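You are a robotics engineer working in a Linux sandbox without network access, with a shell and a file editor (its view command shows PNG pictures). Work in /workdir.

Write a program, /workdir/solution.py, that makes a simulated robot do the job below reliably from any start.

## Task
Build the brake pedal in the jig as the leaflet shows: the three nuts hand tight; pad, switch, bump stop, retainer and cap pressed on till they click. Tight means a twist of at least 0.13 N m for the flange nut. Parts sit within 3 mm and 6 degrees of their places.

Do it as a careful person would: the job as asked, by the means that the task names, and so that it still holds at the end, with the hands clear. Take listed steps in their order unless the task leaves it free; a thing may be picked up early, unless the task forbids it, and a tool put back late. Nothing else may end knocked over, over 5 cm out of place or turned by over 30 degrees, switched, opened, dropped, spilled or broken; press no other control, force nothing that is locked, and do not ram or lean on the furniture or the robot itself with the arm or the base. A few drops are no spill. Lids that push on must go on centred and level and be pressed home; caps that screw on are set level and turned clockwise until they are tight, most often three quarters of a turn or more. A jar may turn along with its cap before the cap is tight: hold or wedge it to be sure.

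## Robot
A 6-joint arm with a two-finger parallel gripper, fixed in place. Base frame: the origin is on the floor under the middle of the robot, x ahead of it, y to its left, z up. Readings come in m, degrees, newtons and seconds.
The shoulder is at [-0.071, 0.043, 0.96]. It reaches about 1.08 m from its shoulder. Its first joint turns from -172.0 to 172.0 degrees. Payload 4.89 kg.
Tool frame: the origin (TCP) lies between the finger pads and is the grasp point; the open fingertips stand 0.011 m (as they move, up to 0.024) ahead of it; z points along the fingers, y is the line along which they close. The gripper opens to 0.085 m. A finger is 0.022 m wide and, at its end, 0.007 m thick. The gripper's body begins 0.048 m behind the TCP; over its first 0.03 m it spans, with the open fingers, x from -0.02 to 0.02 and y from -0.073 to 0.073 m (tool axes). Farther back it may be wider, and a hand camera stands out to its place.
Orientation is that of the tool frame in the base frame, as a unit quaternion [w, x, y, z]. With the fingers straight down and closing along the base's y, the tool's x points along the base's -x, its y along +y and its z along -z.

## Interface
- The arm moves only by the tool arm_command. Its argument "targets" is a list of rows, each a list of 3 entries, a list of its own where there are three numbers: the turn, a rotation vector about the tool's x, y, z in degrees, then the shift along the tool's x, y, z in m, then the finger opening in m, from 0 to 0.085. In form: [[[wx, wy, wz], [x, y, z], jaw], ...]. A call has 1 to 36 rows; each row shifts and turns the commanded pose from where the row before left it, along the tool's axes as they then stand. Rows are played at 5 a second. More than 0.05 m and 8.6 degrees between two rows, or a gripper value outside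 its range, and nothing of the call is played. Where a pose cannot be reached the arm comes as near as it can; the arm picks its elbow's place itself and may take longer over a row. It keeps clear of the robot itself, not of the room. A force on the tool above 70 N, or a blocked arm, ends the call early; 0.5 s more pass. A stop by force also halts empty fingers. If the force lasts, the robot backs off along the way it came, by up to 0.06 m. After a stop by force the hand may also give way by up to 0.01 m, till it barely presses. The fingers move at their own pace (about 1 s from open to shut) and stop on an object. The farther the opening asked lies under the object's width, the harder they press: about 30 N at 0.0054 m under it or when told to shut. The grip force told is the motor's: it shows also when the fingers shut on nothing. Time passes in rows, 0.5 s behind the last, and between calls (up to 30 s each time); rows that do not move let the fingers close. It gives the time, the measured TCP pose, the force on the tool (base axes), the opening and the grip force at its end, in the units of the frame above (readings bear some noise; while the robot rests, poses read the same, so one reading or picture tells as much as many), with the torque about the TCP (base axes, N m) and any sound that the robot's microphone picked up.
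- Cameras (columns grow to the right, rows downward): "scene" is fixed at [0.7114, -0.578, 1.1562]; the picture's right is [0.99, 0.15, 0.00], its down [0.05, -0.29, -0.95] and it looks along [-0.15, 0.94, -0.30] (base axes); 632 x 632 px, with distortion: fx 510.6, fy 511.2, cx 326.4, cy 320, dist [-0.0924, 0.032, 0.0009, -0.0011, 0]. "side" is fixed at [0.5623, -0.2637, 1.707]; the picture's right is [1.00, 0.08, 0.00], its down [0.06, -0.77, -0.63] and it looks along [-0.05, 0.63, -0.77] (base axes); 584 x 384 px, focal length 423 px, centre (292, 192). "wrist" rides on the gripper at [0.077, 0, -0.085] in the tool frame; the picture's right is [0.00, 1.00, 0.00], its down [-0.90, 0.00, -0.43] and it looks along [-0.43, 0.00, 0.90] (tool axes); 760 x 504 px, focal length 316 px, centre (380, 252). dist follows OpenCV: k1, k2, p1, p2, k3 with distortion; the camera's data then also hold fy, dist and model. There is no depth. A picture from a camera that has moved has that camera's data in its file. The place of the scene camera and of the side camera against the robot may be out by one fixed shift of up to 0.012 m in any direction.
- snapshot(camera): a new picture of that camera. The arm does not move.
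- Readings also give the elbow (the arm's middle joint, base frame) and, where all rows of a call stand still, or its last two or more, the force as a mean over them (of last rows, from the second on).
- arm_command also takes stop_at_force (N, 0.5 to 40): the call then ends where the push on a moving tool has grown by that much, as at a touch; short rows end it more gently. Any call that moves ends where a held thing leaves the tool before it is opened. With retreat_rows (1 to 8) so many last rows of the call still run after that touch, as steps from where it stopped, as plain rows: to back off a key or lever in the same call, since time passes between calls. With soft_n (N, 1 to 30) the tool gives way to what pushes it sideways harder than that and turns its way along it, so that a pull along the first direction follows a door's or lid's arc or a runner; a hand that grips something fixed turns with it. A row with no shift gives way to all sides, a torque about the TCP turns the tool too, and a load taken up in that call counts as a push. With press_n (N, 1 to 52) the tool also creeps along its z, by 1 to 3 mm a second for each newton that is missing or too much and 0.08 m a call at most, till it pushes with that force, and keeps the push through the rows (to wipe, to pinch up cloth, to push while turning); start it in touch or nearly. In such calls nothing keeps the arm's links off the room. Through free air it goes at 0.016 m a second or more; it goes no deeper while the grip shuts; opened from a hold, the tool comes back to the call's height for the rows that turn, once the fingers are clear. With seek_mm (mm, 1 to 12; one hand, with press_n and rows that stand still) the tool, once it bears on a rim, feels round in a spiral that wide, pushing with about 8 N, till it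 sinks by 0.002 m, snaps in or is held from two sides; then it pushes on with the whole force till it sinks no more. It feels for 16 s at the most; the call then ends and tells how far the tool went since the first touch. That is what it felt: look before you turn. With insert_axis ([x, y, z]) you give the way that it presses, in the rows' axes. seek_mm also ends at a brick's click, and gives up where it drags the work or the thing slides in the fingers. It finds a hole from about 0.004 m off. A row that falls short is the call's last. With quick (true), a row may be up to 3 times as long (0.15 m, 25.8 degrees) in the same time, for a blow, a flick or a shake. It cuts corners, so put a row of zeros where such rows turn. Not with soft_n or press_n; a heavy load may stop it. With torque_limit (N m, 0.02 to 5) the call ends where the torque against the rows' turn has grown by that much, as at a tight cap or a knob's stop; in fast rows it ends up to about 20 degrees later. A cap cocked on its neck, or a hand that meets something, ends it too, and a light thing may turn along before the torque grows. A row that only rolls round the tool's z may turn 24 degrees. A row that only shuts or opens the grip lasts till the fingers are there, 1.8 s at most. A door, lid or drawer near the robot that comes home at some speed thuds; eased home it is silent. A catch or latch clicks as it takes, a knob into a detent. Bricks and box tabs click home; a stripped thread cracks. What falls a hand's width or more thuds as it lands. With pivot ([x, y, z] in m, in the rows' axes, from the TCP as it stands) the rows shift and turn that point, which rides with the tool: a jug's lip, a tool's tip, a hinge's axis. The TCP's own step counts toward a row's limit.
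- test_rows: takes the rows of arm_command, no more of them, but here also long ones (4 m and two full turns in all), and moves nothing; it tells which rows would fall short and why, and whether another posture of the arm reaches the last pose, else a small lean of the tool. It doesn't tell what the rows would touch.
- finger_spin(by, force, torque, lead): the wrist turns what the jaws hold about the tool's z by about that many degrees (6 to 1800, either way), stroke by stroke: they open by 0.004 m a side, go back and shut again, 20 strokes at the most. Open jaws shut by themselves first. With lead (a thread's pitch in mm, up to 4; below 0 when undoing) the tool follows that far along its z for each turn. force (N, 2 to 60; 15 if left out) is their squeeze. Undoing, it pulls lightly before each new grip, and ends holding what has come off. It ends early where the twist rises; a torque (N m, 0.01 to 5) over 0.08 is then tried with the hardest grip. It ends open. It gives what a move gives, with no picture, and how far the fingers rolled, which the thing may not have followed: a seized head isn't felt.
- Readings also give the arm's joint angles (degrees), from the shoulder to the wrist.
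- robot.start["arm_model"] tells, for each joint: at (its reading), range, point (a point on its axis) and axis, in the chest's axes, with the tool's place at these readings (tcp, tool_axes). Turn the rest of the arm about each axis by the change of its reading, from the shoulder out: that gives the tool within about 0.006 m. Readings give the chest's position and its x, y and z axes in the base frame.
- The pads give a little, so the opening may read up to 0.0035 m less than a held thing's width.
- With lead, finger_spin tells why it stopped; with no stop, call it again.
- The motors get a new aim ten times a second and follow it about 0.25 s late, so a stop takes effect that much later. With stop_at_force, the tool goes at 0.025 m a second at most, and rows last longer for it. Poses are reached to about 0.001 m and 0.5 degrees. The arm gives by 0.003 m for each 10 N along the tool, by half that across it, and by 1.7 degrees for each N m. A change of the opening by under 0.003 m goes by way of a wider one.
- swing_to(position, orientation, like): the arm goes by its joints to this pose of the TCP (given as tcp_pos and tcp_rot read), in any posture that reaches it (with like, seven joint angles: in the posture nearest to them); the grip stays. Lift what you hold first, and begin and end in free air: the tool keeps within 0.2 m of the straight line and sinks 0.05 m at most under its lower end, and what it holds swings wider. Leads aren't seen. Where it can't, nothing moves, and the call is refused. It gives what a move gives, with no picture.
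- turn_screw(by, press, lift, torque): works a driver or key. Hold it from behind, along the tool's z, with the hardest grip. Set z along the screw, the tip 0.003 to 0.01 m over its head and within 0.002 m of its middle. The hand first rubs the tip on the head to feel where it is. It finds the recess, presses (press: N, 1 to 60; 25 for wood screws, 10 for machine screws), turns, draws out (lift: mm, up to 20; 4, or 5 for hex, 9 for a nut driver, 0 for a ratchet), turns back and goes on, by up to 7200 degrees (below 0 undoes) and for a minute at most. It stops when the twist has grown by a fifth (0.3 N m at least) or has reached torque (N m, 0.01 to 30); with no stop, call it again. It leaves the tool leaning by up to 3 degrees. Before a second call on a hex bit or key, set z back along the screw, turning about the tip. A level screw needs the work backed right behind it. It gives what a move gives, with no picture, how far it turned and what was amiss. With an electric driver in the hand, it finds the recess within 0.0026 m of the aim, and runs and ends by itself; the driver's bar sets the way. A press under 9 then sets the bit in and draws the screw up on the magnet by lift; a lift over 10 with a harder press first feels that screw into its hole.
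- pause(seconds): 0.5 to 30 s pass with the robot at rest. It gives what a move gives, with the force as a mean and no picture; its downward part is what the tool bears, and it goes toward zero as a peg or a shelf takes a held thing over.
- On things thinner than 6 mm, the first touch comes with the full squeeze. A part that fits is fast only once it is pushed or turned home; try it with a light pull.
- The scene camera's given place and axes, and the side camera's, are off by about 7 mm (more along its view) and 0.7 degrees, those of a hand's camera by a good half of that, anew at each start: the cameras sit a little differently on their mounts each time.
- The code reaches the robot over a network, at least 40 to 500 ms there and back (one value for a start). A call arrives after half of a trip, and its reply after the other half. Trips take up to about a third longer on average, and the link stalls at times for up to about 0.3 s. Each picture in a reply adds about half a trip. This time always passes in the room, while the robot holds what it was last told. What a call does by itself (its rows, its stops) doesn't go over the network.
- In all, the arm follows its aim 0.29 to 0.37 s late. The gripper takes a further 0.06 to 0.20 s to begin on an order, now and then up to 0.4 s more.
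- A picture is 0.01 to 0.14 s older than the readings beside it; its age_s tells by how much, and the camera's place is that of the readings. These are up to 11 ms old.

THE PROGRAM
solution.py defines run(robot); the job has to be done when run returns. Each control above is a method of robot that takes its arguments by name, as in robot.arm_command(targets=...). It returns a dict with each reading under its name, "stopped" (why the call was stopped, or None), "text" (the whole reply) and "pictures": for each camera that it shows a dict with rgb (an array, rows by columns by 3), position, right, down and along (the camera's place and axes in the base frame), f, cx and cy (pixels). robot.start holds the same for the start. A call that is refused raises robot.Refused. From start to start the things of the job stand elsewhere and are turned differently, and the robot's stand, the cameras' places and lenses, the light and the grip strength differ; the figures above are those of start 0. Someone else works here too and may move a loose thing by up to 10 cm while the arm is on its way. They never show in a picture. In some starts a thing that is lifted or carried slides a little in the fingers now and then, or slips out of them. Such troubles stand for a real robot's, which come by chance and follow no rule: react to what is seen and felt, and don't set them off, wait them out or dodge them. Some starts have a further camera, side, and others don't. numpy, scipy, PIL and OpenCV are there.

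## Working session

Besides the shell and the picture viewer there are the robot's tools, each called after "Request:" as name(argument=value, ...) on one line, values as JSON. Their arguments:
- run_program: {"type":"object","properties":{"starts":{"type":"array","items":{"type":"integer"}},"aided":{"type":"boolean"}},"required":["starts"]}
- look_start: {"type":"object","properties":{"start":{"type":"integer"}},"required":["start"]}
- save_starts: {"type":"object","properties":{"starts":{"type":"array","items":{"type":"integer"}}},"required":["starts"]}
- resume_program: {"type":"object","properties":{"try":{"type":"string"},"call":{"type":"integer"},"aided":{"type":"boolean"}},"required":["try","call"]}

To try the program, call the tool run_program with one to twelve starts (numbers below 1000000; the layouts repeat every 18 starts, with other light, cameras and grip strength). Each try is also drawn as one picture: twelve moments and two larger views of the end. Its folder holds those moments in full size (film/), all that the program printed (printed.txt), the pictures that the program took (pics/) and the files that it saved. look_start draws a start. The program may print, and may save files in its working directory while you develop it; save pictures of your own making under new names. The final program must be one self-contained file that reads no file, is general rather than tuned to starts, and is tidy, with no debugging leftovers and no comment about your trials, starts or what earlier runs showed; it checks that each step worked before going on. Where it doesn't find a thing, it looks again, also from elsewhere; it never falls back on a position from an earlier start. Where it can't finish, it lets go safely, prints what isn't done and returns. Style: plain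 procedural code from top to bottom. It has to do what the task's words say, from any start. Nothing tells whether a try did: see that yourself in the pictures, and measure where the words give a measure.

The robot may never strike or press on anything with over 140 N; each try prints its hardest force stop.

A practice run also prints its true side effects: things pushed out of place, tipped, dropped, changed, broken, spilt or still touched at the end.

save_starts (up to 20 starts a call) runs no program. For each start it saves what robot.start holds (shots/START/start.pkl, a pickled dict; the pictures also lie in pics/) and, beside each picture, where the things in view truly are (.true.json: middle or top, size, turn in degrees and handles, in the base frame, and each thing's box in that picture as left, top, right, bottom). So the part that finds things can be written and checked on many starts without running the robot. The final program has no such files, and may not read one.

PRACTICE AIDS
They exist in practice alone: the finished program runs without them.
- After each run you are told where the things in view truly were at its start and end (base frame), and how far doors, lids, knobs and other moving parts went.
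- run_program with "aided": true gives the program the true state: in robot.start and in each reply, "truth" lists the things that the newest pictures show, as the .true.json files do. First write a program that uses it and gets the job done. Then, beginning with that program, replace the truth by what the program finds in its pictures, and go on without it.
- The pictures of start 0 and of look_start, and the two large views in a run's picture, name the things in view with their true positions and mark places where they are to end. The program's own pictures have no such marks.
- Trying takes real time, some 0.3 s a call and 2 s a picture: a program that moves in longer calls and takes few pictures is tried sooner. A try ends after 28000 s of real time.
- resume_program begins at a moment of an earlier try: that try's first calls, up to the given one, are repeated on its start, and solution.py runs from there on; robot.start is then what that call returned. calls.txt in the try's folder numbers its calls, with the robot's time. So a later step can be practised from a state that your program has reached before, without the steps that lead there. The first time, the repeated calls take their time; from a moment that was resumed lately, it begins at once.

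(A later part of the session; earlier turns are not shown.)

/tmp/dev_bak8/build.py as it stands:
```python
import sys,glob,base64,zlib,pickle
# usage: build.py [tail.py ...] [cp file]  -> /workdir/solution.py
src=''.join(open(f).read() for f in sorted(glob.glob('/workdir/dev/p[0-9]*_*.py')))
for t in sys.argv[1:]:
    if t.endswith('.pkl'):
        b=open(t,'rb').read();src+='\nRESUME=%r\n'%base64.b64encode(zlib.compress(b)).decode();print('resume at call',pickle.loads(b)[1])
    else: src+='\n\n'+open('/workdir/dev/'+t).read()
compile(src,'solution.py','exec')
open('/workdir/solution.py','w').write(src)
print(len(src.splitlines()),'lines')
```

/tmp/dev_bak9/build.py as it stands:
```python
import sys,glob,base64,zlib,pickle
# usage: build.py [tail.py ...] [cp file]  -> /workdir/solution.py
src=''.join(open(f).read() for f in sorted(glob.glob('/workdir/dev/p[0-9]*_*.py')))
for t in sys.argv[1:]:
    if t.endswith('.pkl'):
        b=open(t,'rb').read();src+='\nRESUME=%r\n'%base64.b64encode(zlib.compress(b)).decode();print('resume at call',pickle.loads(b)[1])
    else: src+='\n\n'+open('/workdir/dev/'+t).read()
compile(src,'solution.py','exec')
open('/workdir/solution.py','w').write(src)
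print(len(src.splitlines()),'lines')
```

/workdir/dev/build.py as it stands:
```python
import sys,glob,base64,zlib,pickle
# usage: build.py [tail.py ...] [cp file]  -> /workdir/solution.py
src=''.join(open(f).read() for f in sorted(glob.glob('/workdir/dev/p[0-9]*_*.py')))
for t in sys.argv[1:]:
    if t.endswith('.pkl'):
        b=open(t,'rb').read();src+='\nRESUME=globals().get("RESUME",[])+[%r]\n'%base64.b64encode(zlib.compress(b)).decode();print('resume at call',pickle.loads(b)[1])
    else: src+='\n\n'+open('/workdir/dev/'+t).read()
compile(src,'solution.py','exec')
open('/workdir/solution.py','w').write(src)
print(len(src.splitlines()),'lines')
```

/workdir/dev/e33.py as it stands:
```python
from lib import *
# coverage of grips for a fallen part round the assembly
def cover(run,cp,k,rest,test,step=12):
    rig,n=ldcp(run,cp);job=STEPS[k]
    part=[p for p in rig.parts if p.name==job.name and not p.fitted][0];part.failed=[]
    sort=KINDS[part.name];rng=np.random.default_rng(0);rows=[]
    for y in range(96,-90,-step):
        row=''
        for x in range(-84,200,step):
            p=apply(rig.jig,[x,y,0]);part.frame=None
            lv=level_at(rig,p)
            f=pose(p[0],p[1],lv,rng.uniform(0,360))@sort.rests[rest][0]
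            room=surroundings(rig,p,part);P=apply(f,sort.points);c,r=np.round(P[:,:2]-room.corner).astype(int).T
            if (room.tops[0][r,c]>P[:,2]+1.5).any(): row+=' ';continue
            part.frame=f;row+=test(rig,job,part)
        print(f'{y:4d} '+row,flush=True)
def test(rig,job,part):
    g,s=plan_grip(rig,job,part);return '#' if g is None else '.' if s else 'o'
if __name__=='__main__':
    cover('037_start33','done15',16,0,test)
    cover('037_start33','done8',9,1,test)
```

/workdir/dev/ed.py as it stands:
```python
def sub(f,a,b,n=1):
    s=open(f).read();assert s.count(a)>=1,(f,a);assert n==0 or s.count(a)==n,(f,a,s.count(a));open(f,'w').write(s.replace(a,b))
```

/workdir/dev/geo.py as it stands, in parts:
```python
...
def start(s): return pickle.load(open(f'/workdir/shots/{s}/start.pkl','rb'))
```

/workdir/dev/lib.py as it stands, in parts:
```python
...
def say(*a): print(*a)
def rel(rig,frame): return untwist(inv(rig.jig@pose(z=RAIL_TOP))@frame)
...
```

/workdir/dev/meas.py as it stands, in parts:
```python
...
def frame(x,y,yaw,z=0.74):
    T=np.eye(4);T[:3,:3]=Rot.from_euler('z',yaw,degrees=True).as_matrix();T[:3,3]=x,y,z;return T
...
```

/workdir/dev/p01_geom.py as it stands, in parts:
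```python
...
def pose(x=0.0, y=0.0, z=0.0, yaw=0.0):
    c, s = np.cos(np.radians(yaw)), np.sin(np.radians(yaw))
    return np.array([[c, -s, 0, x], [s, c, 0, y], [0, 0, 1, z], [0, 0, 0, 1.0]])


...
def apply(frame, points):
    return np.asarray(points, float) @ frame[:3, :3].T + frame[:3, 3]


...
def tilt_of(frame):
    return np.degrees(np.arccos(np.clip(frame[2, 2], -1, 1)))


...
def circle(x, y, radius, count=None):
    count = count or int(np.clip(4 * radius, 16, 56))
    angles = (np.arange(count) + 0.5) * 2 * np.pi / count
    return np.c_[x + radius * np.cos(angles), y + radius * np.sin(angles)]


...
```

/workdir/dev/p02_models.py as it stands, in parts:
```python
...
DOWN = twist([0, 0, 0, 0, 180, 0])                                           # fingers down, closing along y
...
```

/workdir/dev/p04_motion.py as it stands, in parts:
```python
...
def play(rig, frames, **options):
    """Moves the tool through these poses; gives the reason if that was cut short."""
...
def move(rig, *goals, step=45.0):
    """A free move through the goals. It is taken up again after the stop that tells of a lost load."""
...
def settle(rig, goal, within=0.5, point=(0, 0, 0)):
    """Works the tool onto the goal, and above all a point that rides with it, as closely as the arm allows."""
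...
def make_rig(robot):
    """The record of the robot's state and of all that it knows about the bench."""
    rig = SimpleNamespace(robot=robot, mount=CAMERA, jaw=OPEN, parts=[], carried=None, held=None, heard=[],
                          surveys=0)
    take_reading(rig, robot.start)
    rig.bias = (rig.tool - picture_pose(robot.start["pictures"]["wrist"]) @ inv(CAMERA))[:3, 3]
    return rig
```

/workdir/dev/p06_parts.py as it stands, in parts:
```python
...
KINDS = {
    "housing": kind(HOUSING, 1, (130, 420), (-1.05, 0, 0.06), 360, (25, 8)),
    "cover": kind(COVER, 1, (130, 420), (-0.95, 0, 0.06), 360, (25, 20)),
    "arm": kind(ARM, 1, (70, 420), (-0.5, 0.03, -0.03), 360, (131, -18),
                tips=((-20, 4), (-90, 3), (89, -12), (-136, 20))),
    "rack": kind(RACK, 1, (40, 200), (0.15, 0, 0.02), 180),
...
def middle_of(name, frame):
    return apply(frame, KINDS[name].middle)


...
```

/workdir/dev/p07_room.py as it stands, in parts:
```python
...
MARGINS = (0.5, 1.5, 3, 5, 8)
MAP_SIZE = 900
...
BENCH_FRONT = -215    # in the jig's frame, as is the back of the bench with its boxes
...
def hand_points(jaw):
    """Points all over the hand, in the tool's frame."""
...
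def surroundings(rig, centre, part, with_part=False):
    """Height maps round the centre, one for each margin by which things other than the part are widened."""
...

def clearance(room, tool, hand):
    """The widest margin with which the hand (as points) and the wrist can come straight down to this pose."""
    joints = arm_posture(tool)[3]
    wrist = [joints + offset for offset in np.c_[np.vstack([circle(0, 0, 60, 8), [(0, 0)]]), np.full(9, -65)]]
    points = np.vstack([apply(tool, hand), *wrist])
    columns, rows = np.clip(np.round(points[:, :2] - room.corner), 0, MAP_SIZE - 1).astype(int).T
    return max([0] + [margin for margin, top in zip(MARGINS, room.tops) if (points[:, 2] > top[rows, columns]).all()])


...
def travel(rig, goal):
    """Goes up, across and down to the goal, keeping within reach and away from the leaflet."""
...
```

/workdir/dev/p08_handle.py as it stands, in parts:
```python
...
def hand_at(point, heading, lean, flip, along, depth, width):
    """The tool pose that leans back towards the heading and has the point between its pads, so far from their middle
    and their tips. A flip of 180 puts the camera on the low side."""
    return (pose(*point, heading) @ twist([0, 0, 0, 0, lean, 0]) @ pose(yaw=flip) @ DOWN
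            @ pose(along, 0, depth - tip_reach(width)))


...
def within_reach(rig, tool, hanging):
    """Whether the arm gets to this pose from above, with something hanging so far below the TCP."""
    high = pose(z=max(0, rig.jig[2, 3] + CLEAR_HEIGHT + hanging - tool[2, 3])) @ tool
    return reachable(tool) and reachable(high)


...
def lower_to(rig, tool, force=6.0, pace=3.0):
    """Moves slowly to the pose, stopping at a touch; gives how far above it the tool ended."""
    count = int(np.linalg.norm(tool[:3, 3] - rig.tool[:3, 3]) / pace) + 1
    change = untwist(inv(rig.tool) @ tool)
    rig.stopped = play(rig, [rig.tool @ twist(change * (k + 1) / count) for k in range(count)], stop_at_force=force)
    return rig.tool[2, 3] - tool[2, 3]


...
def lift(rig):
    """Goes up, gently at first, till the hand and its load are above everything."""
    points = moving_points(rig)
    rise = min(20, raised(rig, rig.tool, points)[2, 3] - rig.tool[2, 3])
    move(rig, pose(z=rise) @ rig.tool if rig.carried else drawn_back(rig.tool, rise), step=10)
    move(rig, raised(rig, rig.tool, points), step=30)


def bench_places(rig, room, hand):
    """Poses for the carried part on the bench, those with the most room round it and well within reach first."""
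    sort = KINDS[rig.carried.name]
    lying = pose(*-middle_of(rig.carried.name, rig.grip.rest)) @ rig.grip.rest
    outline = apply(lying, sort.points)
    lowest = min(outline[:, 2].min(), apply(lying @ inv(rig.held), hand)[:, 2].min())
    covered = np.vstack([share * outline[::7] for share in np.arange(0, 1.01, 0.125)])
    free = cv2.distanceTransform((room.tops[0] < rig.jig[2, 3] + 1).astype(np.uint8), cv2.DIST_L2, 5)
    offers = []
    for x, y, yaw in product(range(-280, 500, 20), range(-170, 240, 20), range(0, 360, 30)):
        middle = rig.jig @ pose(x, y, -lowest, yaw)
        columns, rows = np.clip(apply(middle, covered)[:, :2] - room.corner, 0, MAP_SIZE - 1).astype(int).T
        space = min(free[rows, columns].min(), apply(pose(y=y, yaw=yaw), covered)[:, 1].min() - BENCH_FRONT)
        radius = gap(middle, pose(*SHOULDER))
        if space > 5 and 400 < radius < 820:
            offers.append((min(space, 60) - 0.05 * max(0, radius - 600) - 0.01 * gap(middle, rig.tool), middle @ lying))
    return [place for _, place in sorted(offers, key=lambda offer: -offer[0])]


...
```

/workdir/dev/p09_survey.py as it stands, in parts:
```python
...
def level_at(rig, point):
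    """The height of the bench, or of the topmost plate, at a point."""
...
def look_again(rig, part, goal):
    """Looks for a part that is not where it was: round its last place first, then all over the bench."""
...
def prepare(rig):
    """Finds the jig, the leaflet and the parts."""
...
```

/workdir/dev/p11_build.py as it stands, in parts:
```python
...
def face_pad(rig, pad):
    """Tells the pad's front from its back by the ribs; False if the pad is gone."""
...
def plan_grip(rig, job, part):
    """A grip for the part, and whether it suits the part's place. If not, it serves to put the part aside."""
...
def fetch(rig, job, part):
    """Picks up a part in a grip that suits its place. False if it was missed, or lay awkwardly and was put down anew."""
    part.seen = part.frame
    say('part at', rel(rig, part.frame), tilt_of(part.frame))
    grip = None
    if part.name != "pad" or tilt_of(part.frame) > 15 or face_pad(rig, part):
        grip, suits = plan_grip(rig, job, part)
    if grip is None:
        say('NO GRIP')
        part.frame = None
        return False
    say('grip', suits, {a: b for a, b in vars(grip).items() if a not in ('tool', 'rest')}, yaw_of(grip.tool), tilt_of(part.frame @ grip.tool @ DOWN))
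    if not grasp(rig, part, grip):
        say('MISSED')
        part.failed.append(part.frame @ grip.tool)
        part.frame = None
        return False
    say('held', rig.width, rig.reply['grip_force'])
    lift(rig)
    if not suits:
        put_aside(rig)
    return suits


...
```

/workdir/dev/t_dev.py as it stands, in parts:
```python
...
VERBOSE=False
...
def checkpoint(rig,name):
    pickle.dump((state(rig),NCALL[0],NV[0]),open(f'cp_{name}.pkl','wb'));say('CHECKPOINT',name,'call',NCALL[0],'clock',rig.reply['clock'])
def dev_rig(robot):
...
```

```bash
cd /workdir/dev; python - <<'E'
from ed import sub
sub('p07_room.py','''def clearance(room, tool, hand):''','''def cells_under(room, points):
    """The rows and columns of the height maps that lie under these points."""
    return tuple(np.clip(np.round(points[:, 1::-1] - room.corner[::-1]), 0, MAP_SIZE - 1).astype(int).T)


def open_ground(room, level):
    """For each cell of the height maps, how far it is from anything that stands above this level."""
    return cv2.distanceTransform((room.tops[0] < level).astype(np.uint8), cv2.DIST_L2, 5)


def clearance(room, tool, hand):''')
sub('p07_room.py','''    columns, rows = np.clip(np.round(points[:, :2] - room.corner), 0, MAP_SIZE - 1).astype(int).T
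    return max([0] + [margin for margin, top in zip(MARGINS, room.tops) if (points[:, 2] > top[rows, columns]).all()])''',
'''    cells = cells_under(room, points)
    return max([0] + [margin for margin, top in zip(MARGINS, room.tops) if (points[:, 2] > top[cells]).all()])''')
sub('p08_handle.py','''    free = cv2.distanceTransform((room.tops[0] < rig.jig[2, 3] + 1).astype(np.uint8), cv2.DIST_L2, 5)
    offers = []
''','''    free, offers = open_ground(room, rig.jig[2, 3] + 1), []
''')
sub('p08_handle.py','''        columns, rows = np.clip(apply(middle, covered)[:, :2] - room.corner, 0, MAP_SIZE - 1).astype(int).T
        space = min(free[rows, columns].min(), apply(pose(y=y, yaw=yaw), covered)[:, 1].min() - BENCH_FRONT)
''','''        from_front = apply(pose(y=y, yaw=yaw), covered)[:, 1].min() - BENCH_FRONT
        space = min(free[cells_under(room, apply(middle, covered))].min(), from_front)
''')
open('p08_handle.py','a').write('''

def plan_drag(rig, part):
    """A pose of the shut hand on top of a part, and a shift that draws the part towards open ground; or None."""
    room, hand = surroundings(rig, part.frame[:3, 3], part), hand_points(0)
    points = apply(part.frame, KINDS[part.name].points)
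    free, shares = open_ground(room, points[:, 2].min() + 6), np.linspace(0, 1, 5)
    crest = points[points[:, 2] > points[:, 2].max() - 2]
    touches = [crest.mean(0), *(0.8 * crest[::len(crest) // 5 + 1] + 0.2 * crest.mean(0))]

    def promise(shift):
        blocked = [room.tops[0][cells_under(room, points + share * shift)] > points[:, 2] + 1.5 for share in shares[1:]]
        return free[cells_under(room, points + shift)].mean() - 150 * np.mean(blocked)

    tools = []
    for touch, heading, lean, flip in product(touches, range(0, 360, 15), (0, 15, 30, 45, 55), (0, 180)):
        tool = hand_at(touch, heading, lean, flip, np.sign(lean) * (-10.4 if flip else 10.4), 0, 0)
        margin = within_reach(rig, tool, tool[2, 3] - rig.jig[2, 3]) and clearance(room, tool, hand)
        if margin:
            tools.append((min(margin, 3) - 0.03 * lean - 0.3 * np.linalg.norm(touch - touches[0]), tool))
    for shift in sorted(np.c_[circle(0, 0, 32, 16), np.zeros(16)], key=promise, reverse=True)[:6]:
        for _, tool in sorted(tools, key=lambda entry: -entry[0]):
            if all(clearance(room, pose(*share * shift) @ tool, hand) for share in shares[1:]):
                return tool, shift
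    return None


def drag(rig, part, tool, shift):
    """Draws a part out of a spot where no grip reaches it, with the fingertips pressed lightly on its top."""
    rig.jaw = 0.0
    travel(rig, pose(z=15) @ tool)
    settle(rig, pose(z=15) @ tool, 0.8)
    if lower_to(rig, pose(z=-6) @ tool, 3.0, 1.5) < 10:
        frames = [pose(*share * shift) @ rig.tool for share in np.r_[0, 0, np.linspace(0, 1, 14)]]
        play(rig, frames, press_n=4, insert_axis=(-rig.tool[2, :3]).tolist())
        part.seen = pose(*shift) @ part.frame
    move(rig, pose(z=20) @ rig.tool, step=10)
    lift(rig)
''')
sub('p11_build.py','''    grip = None
    if part.name != "pad" or tilt_of(part.frame) > 15 or face_pad(rig, part):
        grip, suits = plan_grip(rig, job, part)
    if grip is None:
        say('NO GRIP')
        part.frame = None
        return False
''','''    if part.name == "pad" and tilt_of(part.frame) < 15 and not face_pad(rig, part):
        part.frame = None
        return False
    grip, suits = plan_grip(rig, job, part)
    if grip is None:
        way_out = plan_drag(rig, part)
        say('NO GRIP', way_out and (rel(rig, way_out[0]), tilt_of(way_out[0] @ DOWN), way_out[1] @ rig.jig[:3, :3]))
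        if way_out:
            drag(rig, part, *way_out)
        part.frame = None
        return False
''')
E
cat > e34.py <<'E'
from e33 import *
def test(rig,job,part):
    g,s=plan_grip(rig,job,part)
    if g is not None: return '.'
    for k in range(3):
        w=plan_drag(rig,part)
        if w is None: return '#'
        f=pose(*w[1])@part.frame;m=middle_of(part.name,f);part.frame=None
        lv=level_at(rig,m);part.frame=pose(z=min(0,lv-apply(f,KINDS[part.name].points)[:,2].min()))@f
        if plan_grip(rig,job,part)[0] is not None: return str(k+1)
    return 'x'
a=int(sys.argv[1])
if a: cover('037_start33','done15',16,0,test)
else: cover('037_start33','done8',9,1,test)
E
(time python e34.py 1 > /tmp/a1.txt) 2>/tmp/t1 & python e34.py 0 > /tmp/a0.txt; wait; paste /tmp/a1.txt /tmp/a0.txt; cat /tmp/t1
```

```text
  96 ..11...11#   1.11.......	  96 ..111..111#  .111...1...
  84 .                       	  84 .                       
  72 .                .......	  72 .                .......
  60 .                1......	  60 .                1......
  48 .     .     ..   11.....	  48 .      #x        1......
  36 .     .     ..   1  ....	  36 .    ###2x       1  ....
  24 .     .     .. .    1...	  24 .  ..11x##   ##2    ....
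  12 .  .... ........       .	  12 .  .21               1 .
   0 .  ...   ....... 2..... 	   0 .  ..        .......... 
 -12 .  .... ........    ....	 -12 .  ..1              ....
 -24 .                       	 -24 .  .... .   1           
 -36 .   . ...   #    1  ..11	 -36 .  ......1 .1    1  1.11
 -48 .  . ......22    2......	 -48 .  ..........    2......
 -60 . .              .......	 -60 . ..            ........
 -72 .                       	 -72 .                       
 -84 ........................	 -84 ...1.........1..........

real	1m12.189s
user	1m9.082s
sys	0m2.135s
```

```bash
cd /workdir/dev; cat > t_h.py <<'E'
def run(robot):
    global VERBOSE
    rig,resumed=dev_rig(robot)
    prepare(rig);checkpoint(rig,'prepared');VERBOSE=True
    rng=np.random.default_rng(1)
    for name,lean in (('nut',0),('nut',45),('retainer',30),('lower bush',55),('sleeve',15),('bump stop',45),('cap',55),('upper bush',30),('switch',30),('spacer',15),('spacer',45),('rod',15),('spring',15)):
        part=[p for p in rig.parts if p.name==name and p.frame is not None][-1]
        room,hand=surroundings(rig,part.frame[:3,3],part),hand_points(0)
        pts=apply(part.frame,KINDS[name].points);crest=pts[pts[:,2]>pts[:,2].max()-2]
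        if name in('rod','spring'): w=plan_drag(rig,part)
        else:
          w=plan_drag(rig,part)
          for k in range(200):
            flip=rng.choice([0,180]);tool=hand_at(crest.mean(0),rng.uniform(0,360),lean,flip,np.sign(lean)*(-10.4 if flip else 10.4),0,0)
            if within_reach(rig,tool,40) and min(clearance(room,pose(*s*w[1])@tool,hand) for s in (0,.5,1))>=3: w=(tool,w[1]);break
        old=part.frame;part.seen=old;say('=== DRAG',name,lean)
        drag(rig,part,*w);part.frame=None
        look_again(rig,part,pose())
        print(name,round(tilt_of(w[0]@DOWN)),'tilt',round(tilt_of(old)),'shift',w[1][:2].round(),'got',None if part.frame is None else ((middle_of(name,part.frame)-middle_of(name,old))[:2].round(),round(tilt_of(part.frame))))
E
python build.py t_dev.py t_h.py
```

```text
2162 lines
```

Request:
resume_program(try="046_start64", call=1, aided=true)

```text
start 64: the program crashed; ended at 2 s after 0 calls; force stops 0; side effects: none; picture: runs/047_start64/film.png
truly, at the start (base frame, m): pedal housing middle [0.3, 0.716, 0.786], turned 132.0 degrees; bare pedal arm middle [0.328, 0.363, 0.763], turned -45.0 degrees; thrust washer middle [0.498, 0.152, 0.753], turned -45.0 degrees; flanged bush middle [0.544, 0.183, 0.748], turned -41.0 degrees; spacer tube middle [0.578, 0.048, 0.768], turned -2.0 degrees; thrust washer middle [0.533, 0.108, 0.753], turned -36.0 degrees; flanged bush middle [0.595, 0.156, 0.748], turned -38.0 degrees; spacer tube middle [0.667, 0.353, 0.768], turned 27.0 degrees; push rod middle [0.133, 0.511, 0.745], turned -141.0 degrees; spring sleeve middle [0.655, 0.003, 0.748], turned 118.0 degrees; return spring middle [0.645, 0.238, 0.747], turned -39.0 degrees; housing cover middle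 [0.159, 0.591, 0.751], turned -48.0 degrees; ribbed pad middle [0.885, 0.195, 0.765], turned 134.0 degrees; rod retainer middle [0.441, 0.178, 0.746], turned -163.0 degrees; bump stop middle [0.46, 0.241, 0.754], turned -138.0 degrees; stop lamp switch middle [0.723, 0.135, 0.755], turned 96.0 degrees
truly, at the end (base frame, m): pedal housing middle [0.3, 0.716, 0.786], turned 132.0 degrees; bare pedal arm middle [0.328, 0.363, 0.763], turned -45.0 degrees; thrust washer middle [0.498, 0.152, 0.753], turned -45.0 degrees; flanged bush middle [0.544, 0.183, 0.748], turned -41.0 degrees; spacer tube middle [0.578, 0.048, 0.768], turned -2.0 degrees; thrust washer middle [0.533, 0.108, 0.753], turned -36.0 degrees; flanged bush middle [0.595, 0.156, 0.748], turned -38.0 degrees; spacer tube middle [0.667, 0.353, 0.768], turned 27.0 degrees; push rod middle [0.133, 0.511, 0.745], turned -141.0 degrees; spring sleeve middle [0.655, 0.003, 0.748], turned 118.0 degrees; return spring middle [0.645, 0.238, 0.747], turned -39.0 degrees; housing cover middle [0.159, 0.591, 0.751], turned -48.0 degrees; ribbed pad middle [0.885, 0.195, 0.765], turned 134.0 degrees; rod retainer middle [0.441, 0.178, 0.746], turned -163.0 degrees; bump stop middle [0.46, 0.241, 0.754], turned -138.0 degrees; stop lamp switch middle [0.723, 0.135, 0.755], turned 96.0 degrees
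Traceback (most recent call last):
  File "solution.py", line 2146, in run
    rig,resumed=dev_rig(robot)
                ~~~~~~~^^^^^^^
  File "solution.py", line 2140, in dev_rig
    return make_rig(robot),False
           ~~~~~~~~^^^^^^^
  File "solution.py", line 678, in make_rig
    rig.bias = (rig.tool - picture_pose(robot.start["pictures"]["wrist"]) @ inv(CAMERA))[:3, 3]
                                        ~~~~~~~~~~~~~~~~~~~~~~~^^^^^^^^^
KeyError: 'wrist'
```

```bash
cd /workdir/dev; python - <<'E'
from ed import sub
sub('t_dev.py',"    return make_rig(robot),False","    if 'tcp_pos' not in robot.start: robot.start={**robot.pause(seconds=0.5),'pictures':robot.start['pictures']};NCALL[0]+=2\n    return make_rig(robot),False")
E
python build.py t_dev.py t_h.py
```

```text
2163 lines
```

Request:
resume_program(try="046_start64", call=2, aided=true)

```text
start 64: the program ran to its end; ended at 931 s after 339 calls; force stops 0; side effects: none; picture: runs/048_start64/film.png
truly, at the start (base frame, m): pedal housing middle [0.3, 0.716, 0.786], turned 132.0 degrees; bare pedal arm middle [0.328, 0.363, 0.763], turned -45.0 degrees; thrust washer middle [0.498, 0.152, 0.753], turned -45.0 degrees; flanged bush middle [0.544, 0.183, 0.748], turned -41.0 degrees; spacer tube middle [0.578, 0.048, 0.768], turned -2.0 degrees; thrust washer middle [0.533, 0.108, 0.753], turned -36.0 degrees; flanged bush middle [0.595, 0.156, 0.748], turned -38.0 degrees; spacer tube middle [0.667, 0.353, 0.768], turned 27.0 degrees; push rod middle [0.133, 0.511, 0.745], turned -141.0 degrees; spring sleeve middle [0.655, 0.003, 0.748], turned 118.0 degrees; return spring middle [0.645, 0.238, 0.747], turned -39.0 degrees; housing cover middle [0.159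, 0.591, 0.751], turned -48.0 degrees; ribbed pad middle [0.885, 0.195, 0.765], turned 134.0 degrees; rod retainer middle [0.441, 0.178, 0.746], turned -163.0 degrees; bump stop middle [0.46, 0.241, 0.754], turned -138.0 degrees; stop lamp switch middle [0.723, 0.135, 0.755], turned 96.0 degrees
truly, at the end (base frame, m): pedal housing middle [0.3, 0.716, 0.786], turned 132.0 degrees; bare pedal arm middle [0.328, 0.363, 0.763], turned -45.0 degrees; thrust washer middle [0.498, 0.152, 0.753], turned -45.0 degrees; flanged bush middle [0.604, 0.282, 0.75], turned 144.0 degrees; spacer tube middle [0.578, 0.048, 0.768], turned -2.0 degrees; thrust washer middle [0.533, 0.108, 0.753], turned -36.0 degrees; flanged bush middle [0.62, 0.138, 0.748], turned -38.0 degrees; spacer tube middle [0.717, 0.327, 0.748], turned 64.0 degrees; push rod middle [0.107, 0.493, 0.745], turned -141.0 degrees; spring sleeve middle [0.681, -0.016, 0.748], turned 119.0 degrees; return spring middle [0.663, 0.226, 0.747], turned -41.0 degrees; housing cover middle [0.159, 0.591, 0.751], turned -48.0 degrees; ribbed pad middle [0.885, 0.195, 0.765], turned 134.0 degrees; rod retainer middle [0.417, 0.162, 0.746], turned -162.0 degrees; bump stop middle [0.469, 0.228, 0.748], turned -177.0 degrees; stop lamp switch middle [0.741, 0.107, 0.755], turned 96.0 degrees
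nut 0 tilt 0 shift [-27.  18.] got (array([-16.,  12.]), 0)
nut 45 tilt 0 shift [-27.  18.] got (array([-24.,  16.]), 0)
retainer 30 tilt 0 shift [-27. -18.] got (array([-24., -16.]), 0)
lower bush 55 tilt 0 shift [27. 18.] got (array([58., 99.]), 113)
sleeve 15 tilt 0 shift [ 27. -18.] got (array([ 25., -19.]), 0)
bump stop 45 tilt 0 shift [  6. -31.] got (array([  9., -14.]), 90)
cap 55 tilt 0 shift [ 27. -18.] got (array([ 22., -17.]), 0)
upper bush 30 tilt 0 shift [ 27. -18.] got (array([ 26., -17.]), 0)
switch 30 tilt 0 shift [ 18. -27.] got (array([ 17., -29.]), 0)
spacer 15 tilt 0 shift [ 27. -18.] got (array([ 25., -12.]), 90)
spacer 45 tilt 90 shift [ 27. -18.] got (array([ 26., -15.]), 90)
rod 0 tilt 0 shift [-27. -18.] got (array([-29., -20.]), 0)
spring 0 tilt 0 shift [31. -6.] got (array([ 19., -11.]), 0)
```

```bash
cd /workdir/dev && ls && cat p11_build.py && wc -l p*.py
```

```text
ba.py
build.py
c1.py
c2.py
c3.py
c4.py
c5.py
c6.py
c7.py
c8.py
c9.py
com.py
d1.py
d2.py
d3.py
d4.py
d5.py
dims.py
drops.py
e1.py
e10.py
e11.py
e12.py
e13.py
e14.py
e15.py
e16.py
e17.py
e18.py
e19.py
e2.py
e20.py
e21.py
e22.py
e23.py
e24.py
e3.py
e30.py
e31.py
e32.py
e33.py
e34.py
e4.py
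e5.py
e6.py
e7.py
e8.py
e9.py
ed.py
ends.py
fd.py
geo.py
lg.sh
lg2.sh
lib.py
meas.py
mkcp.py
mot0.py
old5
p00_head.py
p01_geom.py
p02_models.py
p03_vision.py
p04_motion.py
p05_find.py
p06_parts.py
p07_room.py
p08_handle.py
p09_survey.py
p10_insert.py
p11_build.py
pad1.py
pad2.py
sh.sh
show.py
st.sh
stats.py
sv.py
t_a.py
t_b.py
t_c.py
t_d.py
t_dev.py
t_drop.py
t_e.py
t_f.py
t_final.py
t_first.py
t_g.py
t_h.py
t_survey.py
tidy.py
tidy_v1.txt
vw.py
zoom.py


# ---------------------------------------------------------------- the steps

def face_pad(rig, pad):
    """Tells the pad's front from its back by the ribs; False if the pad is gone."""
    views = close_views(rig, pad.frame[:3, 3], 190, yaw_of(pad.frame) + np.array([90, 270]), 22)
    if not check_part(rig, pad, views):
        return False
    eyes = [apply(inv(pad.frame), view.camera[:3, 3]) for view in views]
    slant, view = max(zip([y / z for _, y, z in eyes], views), key=lambda entry: abs(entry[0]))
    x, z = np.meshgrid(np.arange(-19, 19.1, 0.5), np.arange(14, 34, 2))
    face = apply(pad.frame, np.dstack([x, np.full_like(x, 8 * np.sign(slant)), z]))
    steps = np.diff(shades(view, project(view, face)).mean((0, 2)))
    ribs = abs(np.mean(steps * np.exp(2j * np.pi * x[0, 1:] / RIB_PITCH)))
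    say('pad ribs', slant, ribs)
    if (ribs > 0.25) == (slant > 0):
        pad.frame = pad.frame @ pose(0, 0.8, 0, 180)
    return True


def next_part(rig, job):
    """The loose part for this step that lies nearest to its place, after a search if one has gone missing."""
    parts = [part for part in rig.parts if part.name == job.name and not part.fitted]
    missing = [part for part in parts if part.frame is None]
    if missing:
        look_again(rig, missing[0], place_of(rig, job))
    known = [part for part in parts if part.frame is not None]
    if not known:
        raise Trouble(f"the {job.name} was not found")
    return min(known, key=lambda part: gap(part.frame, place_of(rig, job)))


def plan_grip(rig, job, part):
    """A grip for the part, and whether it suits the part's place. If not, it serves to put the part aside."""
    tilt = tilt_of(part.frame)
    if tilt < (5 if part.name == "washer" else 35):
        grips = plain_grips(part.name, LEANS.get(part.name, STEEP)) if tilt < UPRIGHT_WITHIN else slanted_grips(part)
        grip = choose_grip(rig, part, grips, place_of(rig, job), job.drop)
        if grip:
            return grip, True
    return choose_grip(rig, part, other_grips(part)), False


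def fetch(rig, job, part):
    """Picks up a part in a grip that suits its place. False if it was missed, or lay awkwardly and was put down anew."""
    part.seen = part.frame
    say('part at', rel(rig, part.frame), tilt_of(part.frame))
    if part.name == "pad" and tilt_of(part.frame) < 15 and not face_pad(rig, part):
        part.frame = None
        return False
    grip, suits = plan_grip(rig, job, part)
    if grip is None:
        way_out = plan_drag(rig, part)
        say('NO GRIP', way_out and (rel(rig, way_out[0]), tilt_of(way_out[0] @ DOWN), way_out[1] @ rig.jig[:3, :3]))
        if way_out:
            drag(rig, part, *way_out)
        part.frame = None
        return False
    say('grip', suits, {a: b for a, b in vars(grip).items() if a not in ('tool', 'rest')}, yaw_of(grip.tool), tilt_of(part.frame @ grip.tool @ DOWN))
    if not grasp(rig, part, grip):
        say('MISSED')
        part.failed.append(part.frame @ grip.tool)
        part.frame = None
        return False
    say('held', rig.width, rig.reply['grip_force'])
    lift(rig)
    if not suits:
        put_aside(rig)
    return suits


def insert(rig, job):
    """Brings the carried part into its place and gives its pose there; None if it had to be put aside."""
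    for _ in range(3):
        goal = bring_over(rig, job)
        if goal is not None and feed(rig, job, goal):
            return goal
        say('FEED FAILED')
        lift(rig)
        if goal is None:
            break
    part = rig.carried
    put_aside(rig)
    part.frame = None
    return None


def clicked(rig):
    return [sound for sound in rig.heard if sound in ("snap", "pop")][-1:] == ["snap"]


def press_on_top(rig, part, goal):
    """Presses on the top of a part with the shut fingers till it clicks."""
    top = goal @ pose(0, 0, KINDS[part.name].height + tip_reach(0))
    room, hand = surroundings(rig, top[:3, 3], part), hand_points(0)
    tools = [top @ pose(yaw=yaw) @ DOWN for yaw in range(0, 360, 15)]
    tool = max(filter(reachable, tools), key=lambda tool: clearance(room, tool, hand) - abs(arm_posture(tool)[1]) / 180)
    rig.jaw = 0.0
    travel(rig, pose(z=22) @ tool)
    settle(rig, pose(z=22) @ tool, 1.0)
    lower_to(rig, pose(z=-4) @ tool, 5.0, 1.5)
    for force in (20, 35, 50):
        if rig.stopped and not clicked(rig):
            press(rig, force, 6)
    say('top press', rig.tool[2, 3] - tool[2, 3], rig.heard)
    lift(rig)


def click_home(rig, part, goal):
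    """Presses the carried part on, in the grip and if need be from above; tells whether it clicked."""
    for force in (12, 17, 22):
        if not clicked(rig):
            press(rig, force, 5)
            say('pressed', force, offset_from(rig, goal), rig.heard)
    let_go(rig)
    lift(rig)
    if not clicked(rig):
        press_on_top(rig, part, goal)
    return clicked(rig)


def tighten(rig, goal):
    """Spins the nut down its thread; tells whether it came tight on its seat."""
    rig.carried = None
    for _ in range(9):
        stopped = take_reading(rig, rig.robot.finger_spin(by=1800, lead=1.5, torque=0.25))["stopped"]
        say('spun', offset_from(rig, goal), stopped)
        if stopped:
            break
    tight = "torque" in str(stopped) and offset_from(rig, goal)[2] < 5.5
    rig.jaw = rig.width
    lift(rig)
    return tight


def in_place(rig, part, goal):
    """Whether the part shows at its goal: from where the hand is, or else from round about."""
    solids, others = KINDS[part.name].solids, things(rig, part)

    def shows(views):
        seen = fit(views, solids, goal, (1, 1, 1, 1, 1, 2), others)
        say('IN PLACE', part.name, untwist(inv(goal) @ seen), agreement(views, solids, seen, others))
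        return np.linalg.norm(seen[:3, 3] - goal[:3, 3]) < 3 and agreement(views, solids, seen, others)[0] > 0.3

    return shows([look(rig)]) or shows(views_round(rig, middle_of(part.name, goal), 190))


def make_fast(rig, job, part, goal):
    """Finishes the step with the part on its seat and takes the hand away; tells whether the part is fast."""
    if job.finish == "click":
        return click_home(rig, part, goal)
    if job.finish == "screw":
        return tighten(rig, goal)
    let_go(rig)
    lift(rig)
    return True


def free_hand(rig):
    """Gets the hand empty and above the work after a mishap."""
    try:
        if rig.carried:
            check_hold(rig)
        lift(rig)
        if rig.carried:
            put_aside(rig)
    except Slipped:
        part = rig.carried
        part.seen = rig.tool @ rig.held
        say('SLIPPED', part.name, rel(rig, rig.tool))
        let_go(rig)
        lift(rig)
        checkpoint(rig, f'slip{NCALL[0]}')


def lies_at(part, goal):
    return any(np.linalg.norm((part.frame - like)[:3, 3]) < 2.5 and turn_between(part.frame, like) < 5
               for like in goals_like(part.name, goal))


def try_step(rig, job):
    """One attempt at a step of the leaflet; tells whether the part is now in its place and fast."""
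    part, goal, fast = next_part(rig, job), place_of(rig, job), True
    if job.finish != "rest" or not lies_at(part, goal):
        if not fetch(rig, job, part):
            return False
        rig.heard = []
        goal = insert(rig, job)
        if goal is None:
            return False
        fast = make_fast(rig, job, part, goal)
    part.frame = place_of(rig, job) if job.base == "arm" else goal
    if job.finish == "screw" and not fast:
        raise Trouble("a nut did not come tight on its seat")
    part.fitted = fast and (job.finish == "screw" or in_place(rig, part, goal))
    if not part.fitted:
        part.seen, part.frame = goal, None
    return part.fitted


def do_step(rig, job):
    """Does one step, beginning anew if the part is missed, slips away or does not end in its place."""
    for _ in range(14):
        try:
            if try_step(rig, job):
                return
        except Mishap:
            say('MISHAP', traceback.format_exc()[-300:])
            free_hand(rig)
    raise Trouble(f"the {job.name} could not be fitted")


def withdraw(rig):
    """Puts down what the hand still holds and takes the hand well clear of the work."""
    free_hand(rig)
    polar = to_polar(rig.tool)
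    move(rig, pose(z=40) @ rig.tool, from_polar([480, polar[1], 1120, 0, 0, polar[5]]))
    14 p00_head.py
   215 p01_geom.py
    94 p02_models.py
   190 p03_vision.py
   166 p04_motion.py
    78 p05_find.py
   186 p06_parts.py
   111 p07_room.py
   355 p08_handle.py
   273 p09_survey.py
   197 p10_insert.py
   218 p11_build.py
    17 pad1.py
    11 pad2.py
  2125 total
```

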